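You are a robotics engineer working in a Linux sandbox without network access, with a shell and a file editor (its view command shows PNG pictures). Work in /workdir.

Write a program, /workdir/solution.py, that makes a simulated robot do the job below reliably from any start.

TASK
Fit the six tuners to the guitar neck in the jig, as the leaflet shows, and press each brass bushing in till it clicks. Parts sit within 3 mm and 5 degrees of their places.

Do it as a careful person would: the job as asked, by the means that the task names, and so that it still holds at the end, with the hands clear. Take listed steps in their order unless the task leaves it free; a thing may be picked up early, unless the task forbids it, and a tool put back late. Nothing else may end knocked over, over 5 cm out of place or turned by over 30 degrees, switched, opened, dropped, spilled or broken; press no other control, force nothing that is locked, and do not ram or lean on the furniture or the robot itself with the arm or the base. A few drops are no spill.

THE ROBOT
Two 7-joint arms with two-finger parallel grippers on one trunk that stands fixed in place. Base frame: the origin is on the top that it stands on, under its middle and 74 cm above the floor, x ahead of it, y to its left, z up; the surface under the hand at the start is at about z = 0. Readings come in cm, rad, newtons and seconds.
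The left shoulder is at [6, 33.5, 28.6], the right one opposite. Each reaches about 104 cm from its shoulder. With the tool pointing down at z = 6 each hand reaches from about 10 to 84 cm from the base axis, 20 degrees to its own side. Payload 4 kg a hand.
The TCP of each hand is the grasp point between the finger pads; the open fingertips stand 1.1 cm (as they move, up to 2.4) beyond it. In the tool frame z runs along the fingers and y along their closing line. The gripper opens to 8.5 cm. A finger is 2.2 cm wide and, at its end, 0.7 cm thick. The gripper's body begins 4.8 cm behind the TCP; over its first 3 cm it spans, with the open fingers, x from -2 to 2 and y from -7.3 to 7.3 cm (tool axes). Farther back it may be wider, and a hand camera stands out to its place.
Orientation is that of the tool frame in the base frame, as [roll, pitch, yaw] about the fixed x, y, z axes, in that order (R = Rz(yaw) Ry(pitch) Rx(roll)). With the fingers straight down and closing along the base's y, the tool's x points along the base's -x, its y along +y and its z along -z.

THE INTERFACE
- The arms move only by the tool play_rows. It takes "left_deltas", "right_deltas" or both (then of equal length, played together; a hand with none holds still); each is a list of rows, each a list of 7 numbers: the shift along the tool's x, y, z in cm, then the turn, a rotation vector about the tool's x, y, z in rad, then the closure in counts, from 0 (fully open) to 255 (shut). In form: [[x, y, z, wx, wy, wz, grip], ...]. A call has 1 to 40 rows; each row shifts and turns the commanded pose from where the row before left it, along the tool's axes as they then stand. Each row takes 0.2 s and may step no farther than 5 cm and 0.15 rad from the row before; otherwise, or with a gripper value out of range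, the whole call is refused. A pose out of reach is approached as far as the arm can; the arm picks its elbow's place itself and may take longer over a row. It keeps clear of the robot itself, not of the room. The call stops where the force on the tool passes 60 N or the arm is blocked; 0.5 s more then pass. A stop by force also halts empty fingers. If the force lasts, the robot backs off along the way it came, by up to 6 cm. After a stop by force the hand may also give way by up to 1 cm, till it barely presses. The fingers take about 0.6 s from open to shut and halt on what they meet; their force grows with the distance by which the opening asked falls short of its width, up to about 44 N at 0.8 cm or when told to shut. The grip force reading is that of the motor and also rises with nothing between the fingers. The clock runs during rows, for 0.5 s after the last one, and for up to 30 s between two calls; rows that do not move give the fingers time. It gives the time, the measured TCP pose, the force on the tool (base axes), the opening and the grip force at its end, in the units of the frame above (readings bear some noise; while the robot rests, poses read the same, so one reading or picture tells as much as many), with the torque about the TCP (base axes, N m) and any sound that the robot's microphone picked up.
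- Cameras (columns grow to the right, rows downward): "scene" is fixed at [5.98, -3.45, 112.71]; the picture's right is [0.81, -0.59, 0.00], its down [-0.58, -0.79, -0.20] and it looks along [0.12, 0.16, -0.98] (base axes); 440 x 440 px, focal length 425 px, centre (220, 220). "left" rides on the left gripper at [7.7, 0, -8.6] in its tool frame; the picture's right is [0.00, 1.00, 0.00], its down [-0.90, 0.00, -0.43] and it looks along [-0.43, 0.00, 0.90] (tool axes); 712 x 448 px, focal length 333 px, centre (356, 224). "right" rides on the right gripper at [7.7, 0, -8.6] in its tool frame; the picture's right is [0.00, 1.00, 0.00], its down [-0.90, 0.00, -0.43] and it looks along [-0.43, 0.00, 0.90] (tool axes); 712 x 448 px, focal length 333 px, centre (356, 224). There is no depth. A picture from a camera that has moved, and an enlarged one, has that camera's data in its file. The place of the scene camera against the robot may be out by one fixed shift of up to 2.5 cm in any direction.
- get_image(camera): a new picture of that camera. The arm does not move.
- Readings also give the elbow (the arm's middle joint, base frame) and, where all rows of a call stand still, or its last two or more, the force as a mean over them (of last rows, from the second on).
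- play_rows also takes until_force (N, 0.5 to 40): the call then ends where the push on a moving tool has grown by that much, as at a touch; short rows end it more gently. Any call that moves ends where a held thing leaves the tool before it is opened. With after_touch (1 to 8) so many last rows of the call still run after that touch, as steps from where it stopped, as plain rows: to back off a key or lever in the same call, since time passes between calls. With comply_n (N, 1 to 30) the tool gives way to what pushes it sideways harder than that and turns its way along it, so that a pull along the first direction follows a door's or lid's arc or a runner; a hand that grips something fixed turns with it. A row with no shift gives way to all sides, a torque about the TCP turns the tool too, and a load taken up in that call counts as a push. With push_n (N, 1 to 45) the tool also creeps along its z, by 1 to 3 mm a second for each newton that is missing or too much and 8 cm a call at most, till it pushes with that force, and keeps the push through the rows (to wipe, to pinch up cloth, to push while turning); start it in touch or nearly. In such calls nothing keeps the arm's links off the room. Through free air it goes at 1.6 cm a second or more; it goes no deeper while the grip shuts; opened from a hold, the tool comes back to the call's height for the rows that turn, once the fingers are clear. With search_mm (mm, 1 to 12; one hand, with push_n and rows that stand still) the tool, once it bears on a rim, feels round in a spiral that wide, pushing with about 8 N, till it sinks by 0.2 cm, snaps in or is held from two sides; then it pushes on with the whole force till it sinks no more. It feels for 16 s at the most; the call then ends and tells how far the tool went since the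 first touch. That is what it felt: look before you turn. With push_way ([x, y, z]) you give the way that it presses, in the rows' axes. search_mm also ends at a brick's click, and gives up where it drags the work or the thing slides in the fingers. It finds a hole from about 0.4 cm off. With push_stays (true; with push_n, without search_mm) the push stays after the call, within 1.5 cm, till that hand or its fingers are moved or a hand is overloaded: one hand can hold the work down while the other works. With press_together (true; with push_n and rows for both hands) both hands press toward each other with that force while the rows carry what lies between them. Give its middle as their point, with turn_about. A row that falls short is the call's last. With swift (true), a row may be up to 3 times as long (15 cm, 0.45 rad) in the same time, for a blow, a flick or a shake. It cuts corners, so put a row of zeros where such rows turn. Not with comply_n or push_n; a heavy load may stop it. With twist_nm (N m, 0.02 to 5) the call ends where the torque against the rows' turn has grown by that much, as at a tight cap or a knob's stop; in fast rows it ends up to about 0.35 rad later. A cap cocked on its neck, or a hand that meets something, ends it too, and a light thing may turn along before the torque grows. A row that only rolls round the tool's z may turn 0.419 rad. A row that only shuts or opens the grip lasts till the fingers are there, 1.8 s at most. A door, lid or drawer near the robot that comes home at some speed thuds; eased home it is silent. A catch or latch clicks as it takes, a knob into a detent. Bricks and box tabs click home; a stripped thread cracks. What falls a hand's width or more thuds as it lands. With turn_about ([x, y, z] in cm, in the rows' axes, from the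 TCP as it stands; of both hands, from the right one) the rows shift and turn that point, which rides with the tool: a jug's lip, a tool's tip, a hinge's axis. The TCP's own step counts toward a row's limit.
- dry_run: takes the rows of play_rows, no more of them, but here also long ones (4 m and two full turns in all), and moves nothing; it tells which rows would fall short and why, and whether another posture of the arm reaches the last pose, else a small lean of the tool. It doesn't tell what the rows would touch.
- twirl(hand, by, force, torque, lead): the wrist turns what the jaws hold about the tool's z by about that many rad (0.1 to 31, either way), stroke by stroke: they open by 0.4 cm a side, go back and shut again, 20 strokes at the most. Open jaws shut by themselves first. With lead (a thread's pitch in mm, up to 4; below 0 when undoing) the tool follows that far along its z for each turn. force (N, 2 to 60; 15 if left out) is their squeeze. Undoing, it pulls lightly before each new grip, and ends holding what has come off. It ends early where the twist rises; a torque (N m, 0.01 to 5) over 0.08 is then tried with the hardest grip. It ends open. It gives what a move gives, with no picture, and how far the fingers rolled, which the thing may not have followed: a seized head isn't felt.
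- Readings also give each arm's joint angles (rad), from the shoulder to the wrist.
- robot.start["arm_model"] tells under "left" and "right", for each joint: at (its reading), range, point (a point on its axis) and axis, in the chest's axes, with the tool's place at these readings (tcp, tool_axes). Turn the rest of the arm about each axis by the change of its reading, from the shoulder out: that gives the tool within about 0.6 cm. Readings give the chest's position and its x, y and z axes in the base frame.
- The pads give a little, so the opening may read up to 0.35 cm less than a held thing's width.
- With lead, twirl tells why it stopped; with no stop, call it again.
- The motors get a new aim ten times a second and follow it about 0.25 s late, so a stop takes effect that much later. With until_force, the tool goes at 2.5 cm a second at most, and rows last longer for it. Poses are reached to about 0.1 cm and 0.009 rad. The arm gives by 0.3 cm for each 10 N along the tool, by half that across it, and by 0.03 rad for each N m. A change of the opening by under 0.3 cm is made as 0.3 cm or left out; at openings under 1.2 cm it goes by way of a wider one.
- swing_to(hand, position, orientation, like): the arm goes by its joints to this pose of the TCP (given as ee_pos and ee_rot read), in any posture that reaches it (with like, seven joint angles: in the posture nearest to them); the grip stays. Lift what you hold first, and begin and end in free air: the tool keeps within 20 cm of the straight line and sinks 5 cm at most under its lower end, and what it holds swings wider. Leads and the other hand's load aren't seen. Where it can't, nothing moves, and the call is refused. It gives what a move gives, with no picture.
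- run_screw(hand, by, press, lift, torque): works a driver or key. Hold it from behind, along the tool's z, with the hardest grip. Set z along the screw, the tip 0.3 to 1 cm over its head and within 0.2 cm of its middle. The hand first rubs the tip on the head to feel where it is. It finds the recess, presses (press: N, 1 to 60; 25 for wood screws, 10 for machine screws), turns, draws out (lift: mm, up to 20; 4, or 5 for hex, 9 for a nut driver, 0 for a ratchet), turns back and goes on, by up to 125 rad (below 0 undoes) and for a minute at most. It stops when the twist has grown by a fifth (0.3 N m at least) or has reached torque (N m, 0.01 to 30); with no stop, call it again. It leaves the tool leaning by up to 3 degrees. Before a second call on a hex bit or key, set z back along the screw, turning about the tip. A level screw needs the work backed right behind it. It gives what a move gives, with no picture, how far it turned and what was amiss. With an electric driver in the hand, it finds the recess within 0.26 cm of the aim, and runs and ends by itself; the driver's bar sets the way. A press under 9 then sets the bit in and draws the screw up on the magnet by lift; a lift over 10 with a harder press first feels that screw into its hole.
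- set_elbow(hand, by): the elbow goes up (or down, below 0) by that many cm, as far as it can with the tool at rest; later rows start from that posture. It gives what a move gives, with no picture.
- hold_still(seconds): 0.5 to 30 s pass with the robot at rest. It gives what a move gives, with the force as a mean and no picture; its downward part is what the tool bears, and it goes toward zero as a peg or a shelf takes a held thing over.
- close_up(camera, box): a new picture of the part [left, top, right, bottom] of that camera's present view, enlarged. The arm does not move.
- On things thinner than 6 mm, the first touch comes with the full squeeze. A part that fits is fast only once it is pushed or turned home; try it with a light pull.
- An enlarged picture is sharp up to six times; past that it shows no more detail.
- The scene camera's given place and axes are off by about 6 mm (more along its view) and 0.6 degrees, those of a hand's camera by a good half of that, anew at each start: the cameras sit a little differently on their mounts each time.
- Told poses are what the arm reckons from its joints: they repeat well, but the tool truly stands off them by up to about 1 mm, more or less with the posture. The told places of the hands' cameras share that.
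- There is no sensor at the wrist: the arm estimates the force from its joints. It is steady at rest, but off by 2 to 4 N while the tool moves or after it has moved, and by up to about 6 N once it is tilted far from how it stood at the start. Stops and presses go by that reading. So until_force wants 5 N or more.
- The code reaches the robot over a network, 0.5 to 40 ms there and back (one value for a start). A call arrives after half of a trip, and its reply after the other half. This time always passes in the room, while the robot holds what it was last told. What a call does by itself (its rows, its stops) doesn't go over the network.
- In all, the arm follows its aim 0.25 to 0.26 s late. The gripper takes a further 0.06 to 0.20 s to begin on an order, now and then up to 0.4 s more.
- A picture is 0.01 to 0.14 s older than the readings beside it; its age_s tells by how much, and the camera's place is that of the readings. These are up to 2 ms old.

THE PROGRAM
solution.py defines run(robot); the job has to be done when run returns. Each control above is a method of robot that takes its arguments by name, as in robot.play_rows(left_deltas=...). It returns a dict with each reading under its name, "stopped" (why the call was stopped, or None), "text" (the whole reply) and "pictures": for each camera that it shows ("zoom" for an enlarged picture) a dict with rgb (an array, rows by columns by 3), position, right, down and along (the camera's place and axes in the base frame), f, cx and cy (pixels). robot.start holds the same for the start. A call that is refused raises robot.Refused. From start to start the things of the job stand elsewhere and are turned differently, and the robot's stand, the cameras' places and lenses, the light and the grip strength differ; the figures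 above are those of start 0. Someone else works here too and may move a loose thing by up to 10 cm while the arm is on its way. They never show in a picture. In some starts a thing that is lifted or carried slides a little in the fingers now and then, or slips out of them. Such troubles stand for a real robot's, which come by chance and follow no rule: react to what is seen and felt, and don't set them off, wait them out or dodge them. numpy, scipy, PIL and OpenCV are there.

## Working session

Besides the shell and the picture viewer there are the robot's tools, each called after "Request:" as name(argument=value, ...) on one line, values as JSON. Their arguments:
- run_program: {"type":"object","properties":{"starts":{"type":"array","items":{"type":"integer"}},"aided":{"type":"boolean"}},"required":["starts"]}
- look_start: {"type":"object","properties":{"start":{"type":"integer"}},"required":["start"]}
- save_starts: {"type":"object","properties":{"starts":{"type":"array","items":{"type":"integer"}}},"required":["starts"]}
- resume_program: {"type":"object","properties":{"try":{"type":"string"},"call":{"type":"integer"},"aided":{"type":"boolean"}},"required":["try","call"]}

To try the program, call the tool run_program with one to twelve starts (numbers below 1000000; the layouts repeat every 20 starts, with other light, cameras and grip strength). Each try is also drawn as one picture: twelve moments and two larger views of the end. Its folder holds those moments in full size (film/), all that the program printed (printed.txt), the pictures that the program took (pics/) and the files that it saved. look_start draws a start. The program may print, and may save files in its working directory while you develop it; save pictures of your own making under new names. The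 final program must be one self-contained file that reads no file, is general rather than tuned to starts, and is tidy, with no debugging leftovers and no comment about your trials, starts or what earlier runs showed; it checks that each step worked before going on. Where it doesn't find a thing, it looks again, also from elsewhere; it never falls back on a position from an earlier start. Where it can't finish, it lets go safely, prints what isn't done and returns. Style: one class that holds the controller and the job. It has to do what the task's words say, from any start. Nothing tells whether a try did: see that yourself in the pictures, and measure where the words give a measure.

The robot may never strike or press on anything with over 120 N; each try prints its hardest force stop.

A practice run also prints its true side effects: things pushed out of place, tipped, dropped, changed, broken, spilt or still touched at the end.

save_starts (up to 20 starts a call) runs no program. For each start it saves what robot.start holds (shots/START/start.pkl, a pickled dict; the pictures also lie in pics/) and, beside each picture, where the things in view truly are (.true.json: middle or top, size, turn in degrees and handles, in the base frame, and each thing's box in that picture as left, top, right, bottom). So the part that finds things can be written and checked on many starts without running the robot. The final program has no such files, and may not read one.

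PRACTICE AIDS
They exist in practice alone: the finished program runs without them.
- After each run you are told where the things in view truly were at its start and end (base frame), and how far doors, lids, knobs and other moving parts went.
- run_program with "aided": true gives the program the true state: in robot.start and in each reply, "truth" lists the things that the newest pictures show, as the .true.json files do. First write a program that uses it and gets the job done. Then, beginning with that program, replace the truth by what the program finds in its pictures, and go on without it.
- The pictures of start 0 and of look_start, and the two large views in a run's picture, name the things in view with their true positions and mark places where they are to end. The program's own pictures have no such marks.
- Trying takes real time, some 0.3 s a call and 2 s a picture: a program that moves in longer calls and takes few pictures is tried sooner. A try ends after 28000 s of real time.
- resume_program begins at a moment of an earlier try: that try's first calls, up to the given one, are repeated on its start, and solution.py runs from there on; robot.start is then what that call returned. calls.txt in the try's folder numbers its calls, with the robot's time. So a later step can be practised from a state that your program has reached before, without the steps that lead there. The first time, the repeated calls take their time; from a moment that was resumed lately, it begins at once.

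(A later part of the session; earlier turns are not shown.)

```bash
cd /workdir; cat dev/parts/25_grips.py dev/parts/30_vision.py dev/parts/35_class.py
```

```text
def grips_for(part):
    """Ways to hold a tuner or bushing as it lies, the best first.

    The jaws close level and square to the part's axis.  Each way has tool poses in the
    part's frame, from a deep and central hold to one by the fingertips' corner.
    """
    up = part.pose[2, :3]
    standing = abs(up[2]) > 0.95
    yaws = np.radians(np.arange(-180, 180, 15)) if standing else wrap(np.arctan2(up[1], up[0]) + np.array([0, np.pi]))
    solids = [planes for planes in part.kind.shape.solids if planes is not None]
    grips = []
    for z, width, bites in part.kind.holds:
        tip = fingertip(width)
        pads = [(x, side * (width / 2 + 0.09), tip - back)
                for x in np.linspace(-1.1, 1.1, 9) for side in (-1, 1) for back in np.arange(0, 2, 0.3)]
        for lean in np.radians(np.arange(-180, 180, 10 if standing else 6)):
            for yaw in yaws:
                turned = pointing_down(yaw, lean)
                if slant(part.pose @ turned) > STEEPEST:
                    continue
                poses = [shift(z=z) @ turned @ shift(aside, 0, bite - tip)
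                         for aside in (0, 0.35, -0.35, 0.6, -0.6) for bite in bites]
                hidden = 0.4 * min(yaw ** 2, 3) if part.kind is TUNER else 1.5 - width
                grips.append(Record(poses=poses, pads=pads, solids=solids, width=width,
                                    cost=slant_cost(part.pose @ turned) + hidden))
    return sorted(grips, key=lambda grip: grip.cost)


def pads_free(grip, pose):
    """Whether the pads meet the part only where it has the grip's width."""
    points = carry(pose, grip.pads)
    return all((points @ planes[:, :3].T + planes[:, 3]).max(1).min() > 0.07 for planes in grip.solids)


def slant(tool):
    return np.pi - tilt(tool)


def slant_cost(tool):
    return 1.25 * slant(tool) ** 2 + 0.3 * slant(tool)


def way_in(tool, opening, blocks):
    """What it costs to bring the hand to the pose along its axis, and how far back it is in the clear.

    The cost grows as the hand's body uses up its margins, and is infinite where the hand does not fit.
    """
    balls = hand_balls(opening)
    backs = np.r_[0, 0, 2.5, np.arange(HOVER, 22, 3)]
    points = carry(tool, balls[:, :3]) - backs[:, None, None] * tool[:3, 2]
    points[1] += 1.5 * UP
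    room = gaps(points, balls[:, 3], blocks)
    free = np.flatnonzero((room.min(1) > 1.1) & (backs >= HOVER))
    if not len(free):
        return np.inf, HOVER
    room = room[:free[0]].min(0)
    fingers, body = room[balls[:, 2] > -2.2].min(), room[balls[:, 2] <= -2.2].min()
    if fingers < 0.06 or body < -1:
        return np.inf, HOVER
    return max(0, 0.7 - body) + 20 * max(0, 0.2 - body) + 0.2 * (backs[free[0]] - HOVER), backs[free[0]]


def drop_height(tool, width):
    """How far the tool has to stay above the pose to keep its fingertips off the table."""
    corners = [(x, 0, fingertip(width)) for x in (-1.1, 1.1)]
    return max(0.0, 0.1 - carry(tool, corners)[:, 2].min())


# ------------------------------------------------------------------ vision

def aim(view, mount):
    """Set the view's camera pose from the told one and the correction of its mount."""
    view.pose = view.told @ shift(*mount[:3]) @ spin(*mount[3:])
    view.eye = view.pose[:3, 3]
    return view


def make_view(picture, mount, tool, opening):
    told = shift(*picture["position"])
    told[:3, :3] = Rotation.from_matrix(np.column_stack([picture[k] for k in ("right", "down", "along")])).as_matrix()
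    rgb = picture["rgb"].astype(np.float32)
    tip, half = fingertip(opening), opening / 2
    fingers = [((-1.25, half - 0.05, tip - 4), (1.25, half + 0.9, tip + 0.15)),
               ((-1.25, half - 0.05, tip - 4), (1.25, half + 1.5, tip - 0.4)),
               ((-2.1, half - 0.6, tip - 8), (2.1, half + 3.8, tip - 3.3))]
    covers = [ConvexHull(carry(tool, box_corners(*corners) * (1, side, 1))).equations[:, :]
              for corners in fingers for side in (-1, 1)]
    return aim(Record(rgb=rgb, tone=np.log(rgb + 20), told=told, f=picture["f"], covers=covers,
                      centre=np.array([picture["cx"], picture["cy"]]) - 0.5, size=np.array(rgb.shape[1::-1])), mount)


def project(view, points):
    local = (np.asarray(points, float) - view.eye) @ view.pose[:3, :3]
    return view.centre + view.f * local[..., :2] / np.maximum(local[..., 2:], 0.1)


def ground(view, pixels, z):
    """Where the rays through the pixels meet the level z."""
    pixels = np.asarray(pixels, float)
    rays = np.concatenate([(pixels - view.centre) / view.f, np.ones_like(pixels[..., :1])], -1) @ view.pose[:3, :3].T
    return view.eye + rays * (z - view.eye[2]) / np.minimum(rays[..., 2:], -1e-3)


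def screened(points, eye, planes):
    """Whether a convex body lies between the points and the eye."""
    start = points @ planes[:, :3].T + planes[:, 3] + 0.01
    slope = (eye - points) @ planes[:, :3].T
    share = -start / np.where(np.abs(slope) < 1e-9, 1e-9, slope)
    return np.where(slope < 0, share, 0).max(1).clip(0) < np.where(slope >= 0, share, 1).min(1).clip(None, 1)


def in_sight(view, points, border=3):
    pixels = project(view, points)
    seen = ((pixels > border) & (pixels < view.size - 1 - border)).all(1)
    for planes in view.covers:
        seen[seen] = ~screened(points[seen], view.eye, planes)
    return seen


def covered_by(view, *things):
    """The view, knowing that things (shape, pose) hide what is behind them."""
    more = [planes @ inverse(pose) for shape, pose in things for planes in shape.solids if planes is not None]
    return Record(**{**vars(view), "covers": view.covers + more})


def visible_edges(view, shape, pose):
    """The shape's edges that show in the view: places, pixels, outward normals there, and lengths."""
    eye = carry(inverse(pose), view.eye)
    toward = eye - shape.edges[:, :3]
    one, other = ((toward * shape.edges[:, k:k + 3]).sum(1) > 0 for k in (6, 9))
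    keep = np.choose(shape.edges[:, 12].astype(int), [one != other, one, one | other])
    edges, owner = shape.edges[keep], shape.owner[keep]
    keep = np.ones(len(edges), bool)
    for k, planes in enumerate(shape.solids):
        if planes is not None:
            keep &= (owner == k) | ~screened(edges[:, :3], eye, planes)
    keep[keep] = in_sight(view, carry(pose, edges[keep, :3]))
    edges = edges[keep]
    points = carry(pose, edges[:, :3])
    pixels = project(view, points)
    along = project(view, carry(pose, edges[:, :3] + 0.01 * edges[:, 3:6])) - pixels
    outward = project(view, carry(pose, edges[:, :3] + 0.01 * (edges[:, 6:9] + edges[:, 9:12]))) - pixels
    normals = unit(along[:, ::-1] * (1, -1))
    normals *= np.where((normals * outward).sum(1) < 0, -1, 1)[:, None]
    scale = view.f / ((points - view.eye) @ view.pose[:3, 2])
    lengths = edges[:, 13] * np.linalg.norm(along, axis=1) / (0.01 * scale)
    return Record(points=points, pixels=pixels, normals=normals, scale=scale, lengths=lengths)


def sample(image, pixels):
    pixels = np.asarray(pixels, np.float32)
    return cv2.remap(image, pixels[..., 0], pixels[..., 1], cv2.INTER_LINEAR, borderMode=cv2.BORDER_REPLICATE)


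def redness(rgb):
    return (rgb[..., 0] - rgb[..., 1]) / (rgb[..., 0] + rgb[..., 1] + 10)


def edge_offsets(view, edges, reach, red):
    """For each model edge, the offsets (cm) and strengths (0 to 1) of the clearest picture edges near it."""
    scale = np.median(edges.scale)
    blur = max(0.8, min(0.1 * reach, 0.03) * scale)
    steps = np.arange(-int(reach * scale + 3 * blur + 2), int(reach * scale + 3 * blur + 3))
    pixels = edges.pixels[:, None] + steps[:, None] * edges.normals[:, None]
    along = edges.normals[:, None, ::-1] * (1, -1) * max(1.0, 0.022 * scale)
    profile = np.mean([sample(view.rgb if red else view.tone, pixels + k * along) for k in range(-2, 3)], axis=0)
    if red:
        slope = np.maximum(-gaussian_filter1d(redness(profile), blur, axis=1, order=1), 0) * blur
    else:
        slope = np.linalg.norm(gaussian_filter1d(profile, blur, axis=1, order=1), axis=2) * blur
    before, here, after = slope[:, :-2], slope[:, 1:-1], slope[:, 2:]
    peaks = np.where((here >= before) & (here > after), here, 0)
    offsets = steps[1:-1] + 0.5 * (before - after) / np.minimum(before - 2 * here + after, -1e-9)
    order = np.argsort(-peaks, axis=1)[:, :4]
    peaks = np.take_along_axis(peaks, order, 1)
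    strength = peaks ** 2 / (peaks ** 2 + 0.04 ** 2) * (peaks / np.maximum(peaks[:, :1], 1e-9)) ** 0.5
    return np.take_along_axis(offsets, order, 1) / edges.scale[:, None], strength


def fit(views, shape, pose, slack, reach=0.3, origin=None):
    """Refine a pose till the shape's edges lie on the pictures'.

    slack says how far it may be from the origin pose: sideways, up, in tilt and in turn.
    Returns the pose and the share of its visible edges that the pictures bear out.
    """
    origin = pose if origin is None else origin
    stiffness = np.diag(np.array(slack, float)[[0, 0, 1, 2, 2, 3]] ** -2.0)
    for stage in (reach, reach, reach / 2, max(reach / 4, 0.1), 0.08, 0.08):
        centre = carry(pose, shape.centre)
        gathered = []
        for view in views:
            edges = visible_edges(view, shape, pose)
            if len(edges.points) >= 8:
                local = (edges.points - view.eye) @ view.pose[:3, :3]
                push = np.column_stack([edges.normals, -(edges.normals * local[:, :2]).sum(1) / local[:, 2]])
                push = push @ view.pose[:3, :3].T
                gathered.append((np.hstack([push, np.cross(edges.points - centre, push)]), edges.lengths,
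                                 np.maximum(0.018, 0.6 / edges.scale), *edge_offsets(view, edges, stage, shape.red)))
        if not gathered:
            return pose, 0.0
        rows, lengths, grain, offsets, strength = (np.concatenate(item) for item in zip(*gathered))
        moved = np.r_[centre - carry(origin, shape.centre), origin[:3, :3] @ turn_between(origin, pose)]
        change = np.zeros(6)
        for share in (0.6, 0.45, 0.35, 0.25):
            spread = np.maximum(share * stage, grain)[:, None]
            pull = strength * np.exp(-0.5 * ((offsets - (rows @ change)[:, None]) / spread) ** 2)
            wanted = (pull * offsets).sum(1) / np.maximum(pull.sum(1), 1e-9)
            weight = pull.sum(1) / (pull.sum(1) + 0.15) * lengths / (0.3 * spread[:, 0] ** 2)
            change = np.linalg.solve(rows.T @ (rows * weight[:, None]) + stiffness,
                                     rows.T @ (weight * wanted) - stiffness @ moved)
        pose = shift(*centre + change[:3]) @ spin(*change[3:]) @ shift(*-centre) @ pose
    support = (strength * np.exp(-0.5 * ((offsets - (rows @ change)[:, None]) / (1.5 * grain[:, None])) ** 2)).max(1)
    return pose, float(support @ lengths / lengths.sum())


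def edge_maps(view, shrink):
    """Edge strength in eight directions, in a reduced picture."""
    tone = cv2.GaussianBlur(cv2.resize(view.tone, None, fx=shrink, fy=shrink, interpolation=cv2.INTER_AREA), (0, 0), 0.7)
    dx, dy = (cv2.Sobel(tone, cv2.CV_32F, *order, scale=0.125) for order in ((1, 0), (0, 1)))
    size = np.sqrt((dx ** 2 + dy ** 2).sum(2)) + 1e-6
    maps = []
    for angle in np.arange(8) * np.pi / 8:
        share = np.linalg.norm(dx * np.cos(angle) + dy * np.sin(angle), axis=2) / size
        strength = (size ** 2 / (size ** 2 + 0.05 ** 2) * share ** 8).astype(np.float32)
        maps.append(cv2.GaussianBlur(strength, (0, 0), 0.8))
    return np.array(maps)


def search(views, shape, poses, radius, keep=3):
    """Slide each of the poses about, level, within the radius; return those that match the pictures best."""
    centre = carry(poses[0], shape.centre)
    step = max(0.07, radius / 20)
    steps = np.arange(-radius, radius + 1e-6, step)
    slides = np.array([(x, y, 0) for x in steps for y in steps if np.hypot(x, y) <= radius])
    shrinks = [min(1.0, np.linalg.norm(centre - view.eye) / (view.f * step)) for view in views]
    maps = [np.pad(edge_maps(view, shrink), ((0, 0), (1, 1), (1, 1))) for view, shrink in zip(views, shrinks)]
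    found = []
    for pose in poses:
        total, length = np.zeros(len(slides)), 1.0
        for view, shrink, strength in zip(views, shrinks, maps):
            edges = visible_edges(view, shape, pose)
            cells = (project(view, edges.points[:, None] + slides) + 0.5) * shrink + 1
            x, y = np.clip(cells.astype(int), 0, np.array(strength.shape[:0:-1]) - 1).transpose(2, 0, 1)
            bins = np.round(np.arctan2(edges.normals[:, 1], edges.normals[:, 0]) * 8 / np.pi).astype(int) % 8
            total += edges.lengths @ strength[bins[:, None], y, x]
            length += edges.lengths.sum()
        found.append((total.max() / length, shift(*slides[total.argmax()]) @ pose))
    return [pose for _, pose in sorted(found, key=lambda item: -item[0])[:keep]]


def locate(views, shape, poses, radius, slack, keep=3):
    """Search, then refine; return the best pose and its support."""
    fits = [fit(views, shape, pose, slack, max(0.2, radius / 10)) for pose in search(views, shape, poses, radius, keep)]
    return max(fits, key=lambda item: item[1])


def blobs(mask, least=1):
    """Pixel lists of the mask's connected patches."""
    count, labels, stats, _ = cv2.connectedComponentsWithStats(mask.astype(np.uint8))
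    return [np.argwhere(labels[y:y + h, x:x + w] == k)[:, ::-1] + (x, y)
            for k, (x, y, w, h, area) in enumerate(stats) if k and area >= least]


def rectangle(points):
    """Pose, length and width of the smallest rectangle around points on a level."""
    centre, sides, angle = cv2.minAreaRect(points[:, :2].astype(np.float32))
    return shift(*centre) @ spin(z=np.radians(angle + 90 * (sides[1] > sides[0]))), max(sides), min(sides)


def nest_guesses(view):
    """Poses of the red patches that have the nest's size."""
    for patch in blobs(redness(cv2.GaussianBlur(view.rgb, (0, 0), 1)) > 0.36, 400):
        pose, length, width = rectangle(ground(view, patch, NEST_TOP))
        if abs(length - 13) < 1.2 and abs(width - 8.4) < 1.2:
            yield pose


def spots(image, size):
    """How far each pixel rises above its surroundings, in patches up to that size (px) every way."""
    rises = []
    for angle in np.arange(8) * np.pi / 8:
        line = np.zeros((2 * int(size / 2) + 1,) * 2, np.uint8)
        ends = np.round(len(line) // 2 * (1 + np.outer((-1, 1), (np.cos(angle), np.sin(angle))))).astype(int)
        rises.append(cv2.morphologyEx(image, cv2.MORPH_TOPHAT, cv2.line(line, *ends.tolist(), 1)))
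    return np.min(rises, axis=0)


def neck_guess(view, level=0.0):
    """The level pose that puts most of the neck's inlay dots on white spots, if enough of them match."""
    scale = view.f / (view.eye[2] - level)
    blue = cv2.GaussianBlur(view.tone[..., 2], (0, 0), 0.12 * scale)
    rise = spots(blue, 1.2 * scale + 2)
    y, x = np.nonzero((rise > 0.35) & (blue == cv2.dilate(blue, np.ones((int(0.6 * scale) | 1,) * 2))))
    pixels = np.column_stack([x, y])[np.argsort(-rise[y, x])[:120]]
    found = ground(view, pixels, level + BOARD_TOP) @ (1, 1j, 0)
    model = DOTS @ (1, 1j, 0)
    best = (3, None)
    for i, j in ((0, 2), (1, 3), (2, 6), (3, 7), (6, 8)):
        turns = (found - found[:, None]) / (model[j] - model[i])
        for first, second in np.argwhere(np.abs(np.abs(turns) - 1) < 0.04):
            turn = turns[first, second]
            misses = np.abs(found[first] + (model - model[i]) * turn - found[:, None]).min(0)
            score = np.exp(-(misses / 0.35) ** 2).sum()
            if score > best[0]:
                anchor = found[first] - model[i] * turn / abs(turn)
                best = score, shift(anchor.real, anchor.imag, level) @ spin(z=np.angle(turn))
    return best


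def settle_neck(view, pose):
    """Refine the pose of the neck at rest; it is level unless the picture clearly says otherwise."""
    flat = fit([view], NECK.shape, pose, (1, 0.01, 0.001, 0.03), 0.6)
    free = fit([view], NECK.shape, pose, (1, 1, 0.05, 0.03), 0.8)
    return max(flat, (free[0], free[1] - 0.08), key=lambda item: item[1])


def part_spots(view, kind):
    """Pixels that look like a tuner's black knob or like brass, the likeliest first."""
    shrink = min(1.0, 8 * view.eye[2] / view.f)
    scale = shrink * view.f / view.eye[2]
    tone = cv2.resize(view.tone, None, fx=shrink, fy=shrink, interpolation=cv2.INTER_AREA)
    tone = cv2.GaussianBlur(tone, (0, 0), 0.1 * scale)
    red, green, blue = tone.transpose(2, 0, 1)
    if kind is TUNER:
        rise = spots(-tone.max(2), 3.2 * scale) - 1.5 * np.maximum(red - green - np.median(red - green), 0)
    else:
        rise = spots(green - blue, 2.8 * scale)
    rise = cv2.GaussianBlur(rise, (0, 0), 0.35 * scale)
    y, x = np.nonzero((rise > 0.21) & (rise == cv2.dilate(rise, np.ones((int(1.6 * scale) | 1,) * 2))))
    return (np.column_stack([x, y])[np.argsort(-rise[y, x])] + 0.5) / shrink - 0.5


def resting_poses(view, pixel, kind, blocks):
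    """For each way to lie, the poses on top of the blocks that put the part's mark at the pixel."""
    levels = {round(middle[2, 3] + half[2], 1) for middle, half, _ in blocks if half[:2].min() > 1}
    for rest, count in kind.rests:
        mark = carry(rest, kind.mark)
        turned = [spin(z=2 * np.pi * k / count) @ shift(*-mark) @ rest for k in range(count)]
        options = [(level, shift(*ground(view, pixel, level + mark[2])) @ pose)
                   for level in levels if level < 7 for pose in turned]
        feet = np.array([(*carry(pose, kind.balance)[:2], level) for level, pose in options])
        poses = [pose for (_, pose), gap in zip(options, gaps(feet, 0, blocks)) if abs(gap) < 0.3]
        if poses:
            yield poses


def settle(views, kind, pose):
    """Refine a loose part's pose; it leaves its level or tips only where the pictures clearly say so."""
    turn = 0.001 if kind is BUSHING and abs(pose[2, 2]) > 0.95 else 0.3
    flat = fit(views, kind.shape, pose, (1, 0.005, 0.003, turn), 0.2)
    free = fit(views, kind.shape, pose, (1, 0.3, 0.3, turn), 0.4)
    return max(flat, (free[0], free[1] - 0.1), key=lambda item: item[1])


def identify(view, kind, groups):
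    """The best of the groups of likely poses, refined, and its support."""
    fits = [settle([view], kind, pose) for poses in groups for pose in search([view], kind.shape, poses, 0.9, 2)]
    fits = [(pose, support * min(1, visible_edges(view, kind.shape, pose).lengths.sum() / kind.outline))
            for pose, support in fits]
    return max(fits, key=lambda item: item[1], default=(None, 0.0))


class TunerFitter:
    """Controls both arms and does the job."""

    def __init__(self, robot):
        self.robot, self.reading = robot, robot.start
        self.arms = {hand: read_arm(robot.start, hand) for hand in HANDS}
        self.aimed = {hand: self.tool(hand) for hand in HANDS}
        self.way_out = dict.fromkeys(HANDS)
        self.closure = dict.fromkeys(HANDS, 0)
        self.mount = {hand: np.zeros(6) for hand in HANDS}
        self.lens = {}
        for hand in HANDS:
            view = make_view(robot.start["pictures"][hand], self.mount[hand], self.tool(hand), FULL_OPENING)
            self.lens[hand] = Record(place=inverse(self.tool(hand)) @ view.told, f=view.f, centre=view.centre, size=view.size)
        self.jig = self.held = self.clue = None
        self.fixtures, self.parts, self.seats, self.duds = [], [], [], []
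        self.clicks = 0
```

```bash
cd /workdir; cat dev/parts/40_motion.py dev/parts/50_look.py
```

```text
    # ------------------------------------------------------------ readings

    def tool(self, hand):
        pose = shift(*self.reading[hand + "_ee_pos"])
        pose[:3, :3] = Rotation.from_euler("xyz", self.reading[hand + "_ee_rot"]).as_matrix()
        return pose

    def posture(self, hand):
        return np.array(self.reading[hand + "_joint angles"], float)

    def opening(self, hand):
        return self.reading[hand + "_opening"]

    def command(self, control, **arguments):
        """Run one of the robot's controls and return why it stopped early, if it did."""
        self.reading = getattr(self.robot, control)(**arguments)
        self.clicks += bool(re.search("heard:.*(snap|click)", self.reading["text"]))
        stopped, part = self.reading["stopped"], self.held
        if part is not None and ("left the tool" in str(stopped) or self.opening(part.hand) < part.width - 0.45):
            part.pose, self.held = self.tool(part.hand) @ part.in_hand, None
            self.aimed = {hand: self.tool(hand) for hand in HANDS}
            self.forget(part)
            raise Setback(f"the {part.kind.name} slipped out of the fingers")
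        return stopped

    def known(self, kind):
        return [part for part in self.parts if part.kind is kind]

    def loose(self, kind):
        return [part for part in self.known(kind) if part.seat is None]

    def forget(self, part):
        """Give the part up as lost, and remember where to begin looking for it."""
        self.parts = [other for other in self.parts if other is not part]
        self.clue, self.duds = carry(part.pose, part.kind.shape.centre) * (1, 1, 0), []
        if part.seat is not None:
            part.seat.part, part.seat.done = None, False

    # ----------------------------------------------------------- obstacles

    def trunk_blocks(self):
        """The trunk, its camera mast and both arms' bases."""
        return [block(np.eye(4), (0, 0, 0), (0, 0, 3.5), 5.0), block(np.eye(4), (-11, -2.7, 7), (7, 2.7, 11), 0.7),
                capsule((-0.5, 0, 10), (-19, 0, 100), 2.7), block(np.eye(4), (-30, -12, 88), (0, 12, 115)),
                *(capsule(arm.joints[0] * (1, 1, 0), arm.joints[1], 6.0) for arm in self.arms.values())]

    def robot_blocks(self, hand, other=None):
        """What of the robot a hand may meet, with the other arm in its present or the given posture."""
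        other = self.posture(OTHER[hand]) if other is None else other
        (tool,), (joints,), _ = forward(self.arms[OTHER[hand]], other[None])
        reach = self.opening(OTHER[hand]) / 2 + 1.5
        return [*self.trunk_blocks(), capsule(joints[1], joints[3], 7.0), capsule(joints[3], joints[5], 6.5),
                capsule(joints[5], carry(tool, (0, 0, -12)), 6.0), block(tool, (-5, -7, -16), (9.5, 7, -3), 1.0),
                block(tool, (-1.1, -reach, -3), (1.1, reach, 2.4), 1.0)]

    def fixed_blocks(self):
        """The table, the wall and what stands fixed there; till the jig is found, a guess at their height."""
        if self.jig is None:
            return placed(shift(z=21), TABLE)
        blocks = TABLE + placed(self.jig, JIG_BLOCKS) + [block(self.bench(), (42, -200, 0), (60, 200, 200))]
        for item in self.fixtures:
            blocks += placed(item.pose, item.blocks, item.margin)
        return blocks

    def part_blocks(self, parts):
        return [item for part in parts if part is not self.held for item in placed(part.pose, part.kind.blocks)]

    def room_blocks(self, without=None):
        """Everything known to stand on the bench."""
        return self.fixed_blocks() + self.part_blocks(part for part in self.parts if part is not without)

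    def moving_balls(self, hand, opening=None):
        """The hand and what it holds, as balls in the tool frame."""
        balls = hand_balls(self.opening(hand) if opening is None else opening)
        if self.held is not None and self.held.hand == hand:
            load = self.held.kind.balls
            balls = np.vstack([balls, np.column_stack([carry(self.held.in_hand, load[:, :3]), load[:, 3]])])
        return balls

    def clearance(self, hand, postures, balls, blocks):
        """For each posture, the least distance of hand and arm from the blocks, and of hand from upper arm."""
        tools, joints, _ = forward(self.arms[hand], postures)
        points = np.einsum("nij,kj->nki", tools[:, :3, :3], balls[:, :3]) + tools[:, None, :3, 3]
        links = [joints[:, 3] + share * (joints[:, 5] - joints[:, 3]) for share in np.linspace(0, 1, 6)]
        links += [joints[:, 3] + share * (joints[:, 1] - joints[:, 3]) for share in (0.16, 0.32, 0.48, 0.64)]
        radii = np.r_[balls[:, 3], np.linspace(7.5, 6, 6), np.full(4, 7.0)]
        upper, offsets = (joints[:, 3] - joints[:, 1])[:, None], points - joints[:, None, 1]
        shares = np.clip((offsets * upper).sum(2) / (upper ** 2).sum(2), 0, 1)
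        own = np.linalg.norm(offsets - shares[..., None] * upper, axis=2) - balls[:, 3] - 7
        return np.minimum(own.min(1), gaps(np.concatenate([points, np.stack(links, 1)], 1), radii, blocks).min(1))

    def best_posture(self, hand, goals, balls, blocks, room=1.0, near=None):
        """Cost and joint angles at the first goal, from which the later goals lie in straight, clear reach."""
        arm = self.arms[hand]
        postures = along = postures_for(arm, goals[0])
        if not len(postures):
            return None
        cost = strain(postures) + 0.12 * np.abs(postures - (self.posture(hand) if near is None else near)).max(1)
        good = self.clearance(hand, postures, balls, blocks) > room
        for goal in goals[1:]:
            along, reached = follow(arm, along, goal)
            good &= reached & (self.clearance(hand, along, balls[4:6], blocks) > 0)
            cost += strain(along)
        if not good.any():
            return None
        best = np.argmin(np.where(good, cost, np.inf))
        return cost[best], postures[best]

    # -------------------------------------------------------------- motion

    def route(self, hand, goal):
        """Postures that lead to the goal without touching anything, and above the height of stray parts."""
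        arm, start, balls = self.arms[hand], self.posture(hand), self.moving_balls(hand)
        hazards = [(blocks, self.clearance(hand, np.array([start, goal]), balls, blocks))
                   for blocks in (placed(shift(z=3), TABLE), self.room_blocks() + self.robot_blocks(hand))]

        def clear(first, second):
            count = int(np.abs(second - first) @ (40, 40, 30, 30, 18, 18, 3 + np.abs(balls[:, 0]).max() / 3)) + 3
            postures = np.linspace(first, second, count)
            from_ends = np.linalg.norm(forward(arm, postures)[0][:, None, :3, 3] - tools[:, :3, 3], axis=2)
            return all((self.clearance(hand, postures, balls, blocks)
                        > np.minimum(1.2, (at_ends - 0.15 + 0.1 * from_ends).min(1))).all() for blocks, at_ends in hazards)

        def raised(posture, tool, by):
            postures, good = follow(arm, posture[None], shift(*by) @ tool, 8)
            return postures[0] if good[0] else posture

        tools = forward(arm, np.array([start, goal]))[0]
        if clear(start, goal):
            return [goal]
        random = np.random.default_rng(0)
        lifts = [(0, 0, z) for z in (3, 7, 12, 20, 28)]
        lifts += [random.uniform((-15, -15, 0), (15, 15, 30)) for _ in range(12)]
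        outward = [start] + [q for q in (raised(start, tools[0], by) for by in lifts) if clear(start, q)]
        inward = [goal] + [q for q in (raised(goal, tools[1], by) for by in lifts) if clear(q, goal)]
        pairs = sorted(np.ndindex(len(outward), len(inward)), key=lambda pair: sum(pair) + max(pair))
        for i, j in pairs[1:40]:
            if clear(outward[i], inward[j]):
                return outward[i:i + bool(i)] + inward[j:j + bool(j)] + [goal]
        for _ in range(250):
            i, j = random.integers(len(outward)), random.integers(len(inward))
            via = outward[i] + random.random(7) * (inward[j] - outward[i]) + random.normal(0, 0.3, 7)
            via = np.clip(via, arm.limits[:, 0] + 0.1, arm.limits[:, 1] - 0.1)
            upright = forward(arm, via[None])[0][0, 2, 2] < -0.5
            if upright and clear(outward[i], via) and clear(via, inward[j]):
                return outward[i:i + bool(i)] + [via] + inward[j:j + bool(j)] + [goal]
        raise Setback(f"no clear way for the {hand} arm")

    def swing(self, hand, goal, splits=3):
        """Go by the joints, in pieces short enough to stay on the checked way."""
        ends = np.array([self.posture(hand), goal])
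        if np.abs(ends[1] - ends[0]).max() < 0.004:
            return
        tools = forward(self.arms[hand], np.linspace(*ends, 9))[0]
        points = tools[:, :3, 3]
        stray = np.linalg.norm(points - np.linspace(points[0], points[-1], 9), axis=1).max()
        try:
            if stray > 12 or points[:, 2].min() < points[[0, -1], 2].min() - 3:
                raise self.robot.Refused("too far from a straight line")
            self.command("swing_to", hand=hand, position=points[-1].tolist(), like=goal.tolist(),
                         orientation=Rotation.from_matrix(tools[-1, :3, :3]).as_euler("xyz").tolist())
        except self.robot.Refused as reason:  #D except self.robot.Refused:
            if "too far" not in str(reason): print("REFUSED", hand, ends, reason)  #D
            if splits:
                self.swing(hand, ends.mean(0), splits - 1)
                self.swing(hand, goal, splits - 1)
                return
            self.glide(hand, tools[-1])
        stopped = self.reading["stopped"]
        self.aimed[hand] = self.tool(hand) if stopped else tools[-1]
        if stopped:
            raise Setback(stopped)

    def travel(self, hand, goal):
        for posture in self.route(hand, goal):
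            self.swing(hand, posture)

    def reach(self, hand, goals):
        """Bring the hand to the handiest of the poses that it can get to."""
        balls, blocks = self.moving_balls(hand), self.room_blocks() + self.robot_blocks(hand)
        options = [self.best_posture(hand, [goal], balls, blocks, 1.5) for goal in goals]
        for _, posture in sorted(filter(None, options), key=lambda option: option[0])[:3]:
            try:
                return self.travel(hand, posture)
            except Setback as reason:
                print(f"{hand} hand: {reason}")
        raise Setback(f"the {hand} hand cannot get there")

    def glide(self, hand, goal, pace=2.0, **options):
        """Move straight to the goal, by so many cm a row; return why it stopped early, if it did."""
        pose = start = self.aimed[hand]
        way, turn = goal[:3, 3] - pose[:3, 3], turn_between(pose, goal)
        count = int(min(40, 1 + max(np.linalg.norm(way) / pace, np.linalg.norm(turn) / min(0.12, 0.06 * pace))))
        rows = []
        for _ in range(count):
            rows.append([*(way @ pose[:3, :3] / count).tolist(), *(turn / count).tolist(), self.closure[hand]])
            pose = pose @ spin(*turn / count)
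        stopped = self.command("play_rows", **{hand + "_deltas": rows}, **options)
        if stopped:
            share = (self.tool(hand) - start)[:3, 3] @ way / max(way @ way, 1e-6)
            goal = shift(*share * way) @ start @ spin(*share * turn)
        self.aimed[hand] = goal if distance(goal, self.tool(hand)) < 0.3 else self.tool(hand)
        return stopped

    def come_out(self, hand):
        """Lift the hand off the work, and if it has gone in between things, take it back the same way."""
        if self.way_out[hand] is not None:
            self.glide(hand, shift(z=1.5) @ self.aimed[hand])
            self.glide(hand, self.way_out[hand])
            self.way_out[hand] = None
        elif self.tool(hand)[2, 3] < 13:
            self.glide(hand, shift(z=4.5) @ self.aimed[hand])

    def push(self, hand, force, rows=3, **options):
        """Press straight down with the force (N)."""
        stopped = self.rest(hand, rows, push_n=force, push_way=(-self.tool(hand)[2, :3]).tolist(), **options)
        self.aimed[hand] = self.tool(hand)
        return stopped

    def rest(self, hand, rows, **options):
        return self.command("play_rows", **{hand + "_deltas": [[0] * 6 + [self.closure[hand]]] * rows}, **options)

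    def set_opening(self, hand, opening):
        self.closure[hand] = int(np.clip(round((FULL_OPENING - opening) * 30), 0, 255))
        return self.rest(hand, 2)

    def parking(self, hand):
        """Posture that keeps an idle arm out to its own side."""
        side = 1 if hand == "left" else -1
        bearing = (0 if self.jig is None else self.bench_heading()) + side * 1.45
        posture = np.array([wrap(bearing) * np.sign(self.arms[hand].signs[0, 2]), -0.15, 0, 2.05, 0, 1.24, 0])
        posture[6] = np.clip(self.posture(hand)[6], -2.0, 2.0)
        return posture

    def park(self, hand):
        if np.abs(self.posture(hand) - self.parking(hand)).max() > 0.3:
            self.travel(hand, self.parking(hand))

    def bench_heading(self):
        """The direction across the jig that leads away from the robot."""
        across = self.jig[:2, 1] * np.sign(self.jig[:2, 1] @ self.jig[:2, 3])
        return np.arctan2(across[1], across[0])

    # ------------------------------------------------------------- looking

    def camera(self, hand):
        """The hand's camera as it stands, without a picture."""
        lens = self.lens[hand]
        return aim(Record(**vars(lens), told=self.tool(hand) @ lens.place, covers=[]), self.mount[hand])

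    def look(self, hand, points=None, margin=1.0):
        """Take a picture; given points, enlarge it to them and the margin (cm) around them."""
        if points is None:
            picture = self.robot.get_image(camera=hand)["pictures"][hand]
        else:
            camera = self.camera(hand)
            pixels = project(camera, points)
            border = margin * camera.f / np.linalg.norm(np.mean(points, axis=0) - camera.eye)
            size = camera.size * np.clip(((np.ptp(pixels, axis=0) + 2 * border) / camera.size).max(), 1 / 6, 0.95)
            corner = np.clip((pixels.min(0) + pixels.max(0) - size) / 2, 0.01, camera.size - size - 0.01)
            picture = self.robot.close_up(camera=hand, box=[*corner.tolist(), *(corner + size).tolist()])["pictures"]["zoom"]
        return make_view(picture, self.mount[hand], self.tool(hand), self.opening(hand))

    def look_from(self, hand, target, reach, slant=0.0, yaws=(0, np.pi)):
        """Bring the camera over the target; the yaws count from the bench's direction."""
        base = 0 if self.jig is None else self.bench_heading()
        self.reach(hand, [camera_over(target, reach, base + yaw, slant) for yaw in yaws])

    def overlook(self, target, reach, slant=0.0, yaws=np.radians(np.arange(0, 360, 30))):
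        """Bring the handier camera over the target; return its hand, or None if neither gets there."""
        def remoteness(hand):
            return abs(np.linalg.norm((self.arms[hand].joints[1] - target)[:2]) - 35)

        for hand in sorted(HANDS, key=remoteness):
            try:
                self.park(OTHER[hand])
                self.look_from(hand, target, reach, slant, yaws)
            except Setback as reason:
                print(reason)
                continue
            if self.closure[hand]:
                self.set_opening(hand, FULL_OPENING)
            return hand
        return None

    def find_jig(self):
        for hand, target in (("left", (24, 22, 0)), ("right", (24, -20, 0)), ("left", (34, 10, 0)), ("right", (34, -8, 0)),
                             ("left", (30, 40, 0)), ("right", (30, -40, 0))):
            try:
                self.look_from(hand, target, 52, yaws=(-0.5, 0, 0.5))
            except Setback as reason:
                print(reason)
                continue
            for guess in nest_guesses(self.look(hand)):
                close = self.look(hand, carry(guess, NEST_CORNERS), 3)
                pose, support = max((fit([close], NEST_SHAPE, guess @ spin(z=turn), (1, 0.5, 0.01, 0.1), 0.6)
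                                     for turn in (0, np.pi)), key=lambda item: item[1])
                if support > 0.4:
                    self.jig, self.fixtures = levelled(pose), fixtures()
                    for item in self.fixtures:
                        item.pose = self.bench() @ item.pose
                    return
        raise Setback("the jig was not found")

    def bench(self):
        """Frame at the jig's middle with x pointing away from the robot."""
        return shift(*carry(self.jig, (-25, 0, 0))) @ spin(z=self.bench_heading())

    def calibrate(self, hand):
        """Find how the camera truly sits on the hand, by turning and shifting the hand over the nest."""
        self.park(OTHER[hand])
        above = carry(self.jig, (0, 0, 15))
        outward = np.arctan2(*(self.arms[hand].joints[1] - above)[1::-1])
        self.reach(hand, [shift(*above) @ pointing_down(outward + turn) for turn in (0, -0.3, 0.3)])
        middle = self.tool(hand)
        seen = []
        for move in (spin(z=-1.3), spin(z=1.3), shift(4, 0, -8), shift(2, 5, -2), shift(2, -5, -2)):
            self.glide(hand, middle @ move, 4.0)
            self.rest(hand, 2)
            view = self.look(hand, carry(self.jig, NEST_CORNERS), 1.5)
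            pose, support = fit([view], NEST_SHAPE, self.jig, (1, 1, 0.03, 0.1), 0.8)
            if support > 0.4:
                seen.append((view.told, carry(inverse(view.pose) @ pose, NEST_CORNERS)))
        if len(seen) < 3:
            raise Setback(f"the {hand} camera does not see the nest well")

        def misfit(values):
            corners = carry(shift(*values[6:8]) @ spin(z=values[8]), NEST_CORNERS)
            mount = shift(*values[:3]) @ spin(*values[3:6])
            errors = [(carry(told @ mount, points) - corners) / (0.03, 0.03, 0.06) for told, points in seen]
            return np.r_[np.ravel(errors), values[:3] / 0.3, values[3:6] / 0.006]

        result = least_squares(misfit, np.r_[np.zeros(6), self.jig[:2, 3], heading(self.jig)], loss="soft_l1")
        values = result.x
        self.mount[hand], self.jig = values[:6], shift(*values[6:8]) @ spin(z=values[8])


    # ----------------------------------------------------------- searching

    def survey(self):
        """Look the bench over: measure the furniture and note the parts."""
        views = []
        for x, y, slant, yaws in OUTLOOKS:
            hand = self.overlook(carry(self.bench(), (x, y, 0)), 55, slant, yaws)
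            if hand:
                views.append(self.look(hand))
                self.measure_fixtures(views)
                self.scan(hand, views[-1])

    def measure_fixtures(self, views):
        for item in self.fixtures:
            seen = sum(visible_edges(view, item.shape, item.pose).lengths.sum() for view in views)
            if seen > 45:
                poses = [item.pose @ spin(z=turn) for turn in item.turns]
                pose, support = locate(views, item.shape, poses, item.leeway, (1, 0.003, 0.0003, 0.02))
                print("  fixture", round(seen), ps(inverse(self.bench()) @ pose), round(support, 2))  #D
                if support > 0.45:
                    item.pose, item.leeway, item.margin = levelled(pose), 1.5, min(item.margin, 0.4)
            views = [covered_by(view, (item.shape, item.pose)) for view in views]

    def on_table(self, point):
        x, y, _ = carry(inverse(self.bench()), point)
        return -44 < x < 41 and -59 < y < 73

    def scan(self, hand, view):
        """Take a closer look at whatever in the view may be a part that is not yet known."""
        if not self.known(NECK):
            self.spot_neck(view)
        tall = [item for item in self.fixed_blocks() + self.trunk_blocks() if item[0][2, 3] > 3]
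        for kind in (TUNER, BUSHING):
            for pixel in part_spots(view, kind):
                point = ground(view, pixel, 0.6)
                ray = np.linspace(point, view.eye, 200)
                if (len(self.known(kind)) == kind.count or not self.on_table(point) or not in_sight(view, ray[:1], 8)[0]
                        or gaps(ray, -1, tall).min() < 0 or gaps(ray, 0.3, self.part_blocks(self.known(kind))).min() < 0
                        or any(np.linalg.norm(point - dud) < 1 for dud in self.duds)):
                    continue
                pose = self.examine(hand, kind, point)[0]
                if pose is None:
                    self.duds.append(point)
                elif all(distance(pose, other.pose) > 0.9 for other in self.known(kind)):
                    self.note_part(kind, pose)

    def spot_neck(self, view):
        guesses = [neck_guess(view, level) for level in (0.0, 1.5, 3.0, 4.5)]
        fits = [settle_neck(view, guess) for score, guess in guesses if score > 5.4]
        pose, support = max(fits, key=lambda item: item[1], default=(None, 0))
        print("  neck", [round(g[0], 1) for g in guesses], pose is not None and ps(pose), round(support, 2))  #D
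        if support > 0.62:
            self.note_part(NECK, pose)

    def note_part(self, kind, pose):
        part = Record(kind=kind, pose=pose, seat=None, setbacks=0)
        self.parts.append(part)
        for seat in self.seats if kind is not NECK else ():
            if seat.kind is kind and seat.part is None and self.sits(kind, inverse(self.jig @ seat.pose) @ pose):
                self.occupy(seat, part)

    def occupy(self, seat, part):
        """Note that the part lies in the seat; a bushing is done only once it has been pressed."""
        seat.part, seat.done, part.seat, part.pose = part, part.kind is not BUSHING, seat, self.jig @ seat.pose

    @staticmethod
    def sits(kind, offset):
        """Whether a part that is off its seat by so much has found its way into it."""
        return (np.linalg.norm(offset[:2, 3]) < 0.25 and offset[2, 3] < kind.rim - 0.3
                and (tilt(offset) < 0.3 if kind is BUSHING else np.linalg.norm(turn_between(np.eye(4), offset)) < 0.07))

    def examine(self, hand, kind, point, *guesses):
        """Enlarge the picture round the point; return how a part lies whose mark is there (or None), and the view."""
        view = self.look(hand, [point], kind.span)
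        pixel = project(view, point)
        groups = list(resting_poses(view, pixel, kind, self.fixed_blocks() + self.part_blocks(self.known(NECK))))
        for pose in (*guesses, *(self.jig @ seat.pose for seat in self.seats if seat.kind is kind and seat.part is None)):
            mark = carry(pose, kind.mark)
            if np.linalg.norm(ground(view, pixel, mark[2]) - mark) < 1.5:
                groups.append([pose])
        pose, support = identify(view, kind, groups)
        self.note("examine", view, *([] if pose is None else [(kind.shape, pose)]), support=support)  #D
        return pose if support > kind.doubt else None, view

    def look_round(self, kind, thorough):
        """Look for missing parts: where one was last, then all over the bench, and if need be from close by."""
        def count():
            return len(self.known(kind))

        before, reach = count(), 55 if kind is NECK else 30
        outlooks = [] if self.clue is None else [(self.clue, reach), (self.clue, 45, -0.4)]
        outlooks += [(carry(self.bench(), (x, y, 0)), 55, slant, yaws) for x, y, slant, yaws in OUTLOOKS]
        if thorough:
            self.duds = []
            outlooks += [(carry(self.bench(), (x, y, 0)), reach + 8, slant) for slant in (0, -0.5)
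                         for y in (25, 5, 45, -15, -35) for x in (-28, -10, 10, 26)]
        self.clue = None
        for outlook in outlooks:
            hand = self.overlook(*outlook)
            if hand:
                self.scan(hand, self.look(hand))
            if count() > before:
                return
```

```bash
cd /workdir; cat dev/parts/60_handle.py
```

```text
    # ------------------------------------------------------------ handling

    def plan_move(self, part, targets, limit=np.inf):
        """Choose the hand, grip and postures that take the part to one of the targets (pose, extra cost).

        The limit is on the cost of the grip alone: on how slanted, shallow, hidden and hemmed in it is.
        """
        room = self.room_blocks(without=part)
        blocks = {hand: room + self.robot_blocks(hand, self.parking(OTHER[hand])) for hand in HANDS}
        room += self.trunk_blocks()
        close = nearby(room, part.pose[:3, 3], 45)
        solved = {}

        def posture(hand, *goals):
            key = hand, (np.round(goals, 2) + 0.0).tobytes()
            if key not in solved:
                solved[key] = self.best_posture(hand, goals, hand_balls(2.0), blocks[hand], 0.8)
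            return solved[key]

        def takes_for(grip):
            for k, pose in enumerate(pose for pose in grip.poses if pads_free(grip, pose)):
                for play, extra in ((1.6, 0), (0.7, 0.25)):
                    tight, back = way_in(part.pose @ pose, grip.width + play, close)
                    cost = grip.cost + 0.06 * k + extra + tight
                    if cost < limit:
                        yield Record(cost=cost, grip=pose, width=grip.width, opening=grip.width + play, back=back, tight=tight)

        best = None
        for grip in grips_for(part):
            if grip.cost > (limit if best is None else min(limit, best.cost - 0.3)):
                break
            takes = list(takes_for(grip))
            for target, extra in targets if takes else ():
                take = min(takes, key=lambda take: take.cost + 3 * drop_height(target @ take.grip, grip.width))
                drop = drop_height(target @ take.grip, grip.width)
                first, last = part.pose @ take.grip, shift(z=drop) @ target @ take.grip
                cost = take.cost + extra + 3 * drop + slant_cost(last)
                if (best and cost + 0.3 > best.cost or drop > 1 or slant(last) > STEEPEST
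                        or way_in(last, grip.width + 0.6, room)[0] > 0.5):
                    continue
                for hand in HANDS:
                    start = posture(hand, first @ shift(z=-take.back), first)
                    end = start and posture(hand, shift(z=HOVER) @ last, last)
                    total = end and cost + start[0] + end[0] + 0.15 * np.abs(end[1] - start[1]).max()
                    if end and (not best or total < best.cost):
                        best = Record(**{**vars(take), "cost": total}, hand=hand, target=target, start=start[1], end=end[1])
        return best

    def plan_staging(self, part):
        """Plan to set an awkward part down in the open, and more upright if that can be done."""
        grid = carry(self.bench(), [(x, y, 0) for x in range(-30, 21, 5) for y in range(-45, 61, 5)])
        room = gaps(grid + 0.5 * UP, 0, self.room_blocks(without=part)[len(TABLE):] + self.trunk_blocks())
        remote = np.min([np.abs(np.linalg.norm((grid - arm.joints[1])[:, :2], axis=1) - 40) for arm in self.arms.values()], axis=0)
        cost = np.linalg.norm(grid - part.pose[:3, 3], axis=1) + 2 * remote + 5 * np.maximum(12 - room, 0) + 99 * (room < 5.5)
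        rests = [rest for rest, _ in part.kind.rests if tilt(rest) < tilt(part.pose) + 0.5]
        for _ in range(3):
            spot = grid[cost.argmin()]
            cost += 99 * (np.linalg.norm(grid - spot, axis=1) < 12)
            targets = [(shift(*spot) @ spin(z=yaw) @ rest, 6 * tilt(rest)) for rest in rests for yaw in np.arange(8) * np.pi / 4]
            plan = self.plan_move(part, targets)
            if plan:
                return plan
        return None

    def take(self, part, plan, home):
        """Look at the part from close by, grip it and lift it."""
        hand, kind, planned = plan.hand, part.kind, part.pose
        print("plan", kind.name, ps(part.pose), hand, round(plan.cost, 2), ps(plan.grip @ spin(y=np.pi)), "tight", round(plan.tight, 2), plan.back, "t", round(self.reading["t"]))  #D
        self.park(OTHER[hand])
        self.set_opening(hand, plan.opening)
        self.travel(hand, plan.start)
        self.way_out[hand] = shift(z=0.5) @ self.aimed[hand]
        if plan.back > HOVER and self.glide(hand, planned @ plan.grip @ shift(z=-HOVER), 1.0, until_force=8):
            raise Setback(f"the hand does not get in to the {kind.name}")
        pose, far = self.examine(hand, kind, carry(planned, kind.mark), planned)
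        if pose is None:
            self.forget(part)
            raise Setback(f"the {kind.name} is not where it was")
        part.pose = rolled_like(pose, planned) if kind is BUSHING else pose
        if (distance(part.pose, planned) > 1.5 or np.linalg.norm(turn_between(planned, part.pose)) > 0.3
                or way_in(part.pose @ plan.grip, plan.opening, self.room_blocks(without=part))[0] > plan.tight + 2):
            raise Setback(f"the {kind.name} lies otherwise than was thought")
        stopped = self.glide(hand, part.pose @ plan.grip @ shift(z=-2.5), 1.0, until_force=8)
        self.rest(hand, 1)
        near = self.look(hand, carry(part.pose, kind.shape.edges[:, :3]), 0.8)
        part.pose, support = settle([far, near], kind, part.pose)
        self.note("near", near, (kind.shape, part.pose), support=support)  #D
        if stopped or support < 0.35 or self.glide(hand, part.pose @ plan.grip, 1.0, until_force=8):
            raise Setback(f"the fingers do not get round the {kind.name}")
        self.set_opening(hand, 0)
        print("  grip", self.opening(hand), ps(inverse(part.pose @ plan.grip) @ self.tool(hand)))  #D
        if not plan.width - 0.3 < self.opening(hand) < plan.width + 0.2:
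            self.set_opening(hand, plan.opening)
            raise Setback(f"the grip on the {kind.name} failed")
        self.hold(part, hand, home or (plan.start, part.pose))
        self.come_out(hand)

    def hold(self, part, hand, home):
        """Note that the hand has the part, and where it can be put down if need be: a posture and a pose."""
        part.hand, part.width, part.in_hand = hand, self.opening(hand), inverse(self.tool(hand)) @ part.pose
        part.home, self.held = home, part

    def let_go(self, spread=0.8):
        part, self.held = self.held, None
        part.pose = self.tool(part.hand) @ part.in_hand
        self.set_opening(part.hand, part.width + spread)
        self.glide(part.hand, shift(z=4.5) @ self.aimed[part.hand])
        self.rest(part.hand, 1)

    def set_down(self, posture, target):
        """Put the held part down gently."""
        part = self.held
        self.travel(part.hand, posture)
        self.glide(part.hand, shift(z=1.6) @ target @ inverse(part.in_hand))
        self.glide(part.hand, shift(z=-1.9) @ self.aimed[part.hand], 0.2, until_force=6)
        print("  set down", ps(self.tool(part.hand) @ part.in_hand))  #D
        self.let_go()

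    def stage(self, part):
        """Move an awkward part to where, or turn it so that, it is easier to take."""
        plan = self.plan_staging(part)
        if not plan:
            raise Setback(f"there is no way to take the {part.kind.name}")
        self.take(part, plan, home=(plan.end, plan.target))
        self.set_down(*part.home)
        self.forget(part)
        self.scan(plan.hand, self.look(plan.hand))

    def fetch(self, seat):
        """Bring a loose part over the seat; return it, or None if one had to be readied first."""
        kind, goal = seat.kind, self.jig @ seat.pose
        if not self.loose(kind):
            self.look_round(kind, thorough=True)
            return None
        part = min(self.loose(kind), key=lambda part: (part.setbacks // 2, tilt(part.pose) > 0.5, distance(part.pose, goal)))
        part.setbacks += 1
        targets = [goal] if kind is TUNER else [goal @ shift(z=kind.release) @ spin(z=k * np.pi / 6) for k in range(12)]
        plan = tilt(part.pose) < 0.6 and self.plan_move(part, [(target, 0) for target in targets], 0.6 + 0.07 * seat.attempts)
        if not plan:
            return self.stage(part)
        self.take(part, plan, home=None)
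        self.travel(plan.hand, plan.end)
        return part

    # ------------------------------------------------------------- fitting

    def look_at_seat(self, hand, seat):
        """A picture of the seat with its surroundings, and the seat's pose as that picture has it."""
        goal, kind = self.jig @ seat.pose, seat.kind
        base, shape = (self.jig, NEST_SHAPE) if kind is TUNER else (self.jig @ shift(z=NECK_SEAT), HEAD_SHAPE)
        poses = [goal] if self.held is None else [goal, self.tool(hand) @ self.held.in_hand]
        points = [carry(base, shape.edges[:, :3]), *(carry(pose, kind.shape.edges[:, :3]) for pose in poses)]
        view = self.look(hand, np.vstack(points), 0.5)
        if self.held is not None:
            self.see_held(view)
        things = [(part.kind.shape, part.pose) for part in self.parts if distance(part.pose, goal) < 14]
        seen, support = fit([covered_by(view, *things)], shape, base, (0.15, 0.03, 0.003, 0.008), 0.3)
        if support < 0.35:
            raise Setback(f"the {kind.name}'s seat is not seen clearly")
        goal = seen @ inverse(base) @ goal
        self.note("seat", view, (shape, seen), *([] if self.held is None else [(kind.shape, self.held.pose)]), support=support)  #D
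        return view, levelled(goal, goal[2, 3])

    def see_held(self, view):
        """Refine how the part sits in the fingers."""
        part = self.held
        tool, turn = self.tool(part.hand), 0.1 if part.kind is TUNER else 0.001
        snug = fit([view], part.kind.shape, tool @ part.in_hand, (0.2, 0.05, 0.01, turn), 0.2)
        slid = fit([view], part.kind.shape, tool @ part.in_hand, (0.4, 0.3, 0.2, turn), 0.5)
        part.pose, support = slid if slid[1] > snug[1] + 0.08 else snug
        print("   held", ps(inverse(tool @ part.in_hand) @ part.pose), round(snug[1], 2), round(slid[1], 2))  #D
        if support < 0.4:
            raise Setback(f"the {part.kind.name} sits badly in the fingers")
        part.in_hand = inverse(tool) @ part.pose

    def insert(self, part, seat):
        """Lower the held part into its seat; where it meets the rim instead, try a little to each side."""
        hand, kind = part.hand, part.kind

        def come_over(goal, height):
            if kind is BUSHING:
                goal = rolled_like(goal, self.tool(hand) @ part.in_hand)
            self.glide(hand, shift(z=kind.rim + height) @ goal @ inverse(part.in_hand), 1.5)

        goal, lag = self.look_at_seat(hand, seat)[1], np.zeros(2)
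        for probes in (PROBES[:6], PROBES):
            come_over(goal, 0.5 if kind is TUNER else 1.2)
            self.rest(hand, 1)
            view, goal = self.look_at_seat(hand, seat)
            sight = carry(goal, (0, 0, kind.rim)) - view.eye
            for along, across, turn in probes:
                aside = kind.play * carry(spin(z=np.arctan2(sight[1], sight[0])), (along, across, 0))
                come_over(shift(*aside[:2] - lag) @ goal @ spin(z=0.04 * turn), 0.35)
                bottom = shift(z=kind.release - kind.rim - 0.35) @ self.aimed[hand]
                self.glide(hand, bottom, 0.15, until_force=kind.force)
                height = (self.tool(hand) @ part.in_hand - goal)[2, 3]
                print("   down", (along, across, turn), bool(self.reading["stopped"]), ps(inverse(goal) @ self.tool(hand) @ part.in_hand))  #D
                if height < (kind.rim + max(kind.release, 0)) / 2:
                    return
                lag = (lag + (self.tool(hand) - bottom)[:2, 3]) / 2 if lag.any() else (self.tool(hand) - bottom)[:2, 3]
                self.glide(hand, shift(z=kind.rim + 0.35 - height) @ self.aimed[hand])
                if abs(height - kind.rim + 0.05) > 0.13:
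                    # The touch tells the rim's true height, and so how far along the line of sight it lies.
                    goal = shift(*sight / sight[2] * np.clip(height - kind.rim + 0.05, -0.3, 0.3)) @ goal
        raise Setback(f"the {kind.name} does not go into its seat")

    def confirm(self, view, part, seat, goal):
        """Whether the picture shows the part lying in its seat, which it has at the goal."""
        lifts = (0,) if part.kind is TUNER else (0, 0.3, 0.6)
        pose, support = max((fit([view], part.kind.shape, shift(z=lift) @ goal, (0.1, 0.03, 0.03, 0.05), 0.2) for lift in lifts),
                            key=lambda item: item[1])
        self.note("confirm", view, (part.kind.shape, pose), support=support)  #D
        print("   lies", ps(inverse(goal) @ pose), round(support, 2))  #D
        seated = support > 0.45 and self.sits(part.kind, inverse(goal) @ pose)
        if seated:
            self.occupy(seat, part)
        else:
            self.forget(part)
        return seated

    def fill(self, seat):
        """Fetch a tuner or bushing and fit it."""
        part = self.fetch(seat)
        if part is not None:
            self.insert(part, seat)
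            self.let_go()
            self.finish(part.hand, part, seat)

    def revisit(self, seat):
        """Come back to a bushing that lies in its seat but has not clicked."""
        hand = self.nest_hand()
        self.park(OTHER[hand])
        self.set_opening(hand, 2.3)
        above = shift(z=HOVER + 2) @ self.jig @ seat.pose
        self.reach(hand, [above @ pointing_down(k * np.pi / 6) for k in range(12)])
        self.finish(hand, seat.part, seat)

    def finish(self, hand, part, seat):
        """Check that the part under the hand lies in its seat, and if it is a bushing, press it."""
        view, goal = self.look_at_seat(hand, seat)
        if not self.confirm(view, part, seat, goal):
            raise Setback(f"the {part.kind.name} does not lie in its seat")
        if seat.kind is BUSHING:
            self.press(hand, seat, goal)

    def press(self, hand, seat, goal):
        """Press the bushing with the fingertips, one on each side of the post, till it clicks."""
        self.set_opening(hand, 0.9)
        home = rolled_like(shift(z=BUSHING_HEIGHT + fingertip(0.9)) @ goal @ pointing_down(0), self.tool(hand))
        clicks = self.clicks
        self.glide(hand, shift(z=1.6) @ home)
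        self.glide(hand, home, 0.2, until_force=8)
        print("   touch", ps(inverse(home) @ self.tool(hand)), self.opening(hand))  #D
        for force in (28, 45):
            if self.clicks == clicks and (self.tool(hand) - home)[2, 3] < 0.8:
                self.push(hand, force, 6)
                print("   push", force, ps(inverse(home) @ self.tool(hand)), self.reading[hand + "_contact_force"], self.clicks - clicks, self.opening(hand))  #D
        seat.done = self.clicks > clicks
        self.set_opening(hand, 2.3)
        self.glide(hand, shift(z=4.5) @ self.aimed[hand])
        if not seat.done:
            raise Setback("the bushing has not clicked")
```

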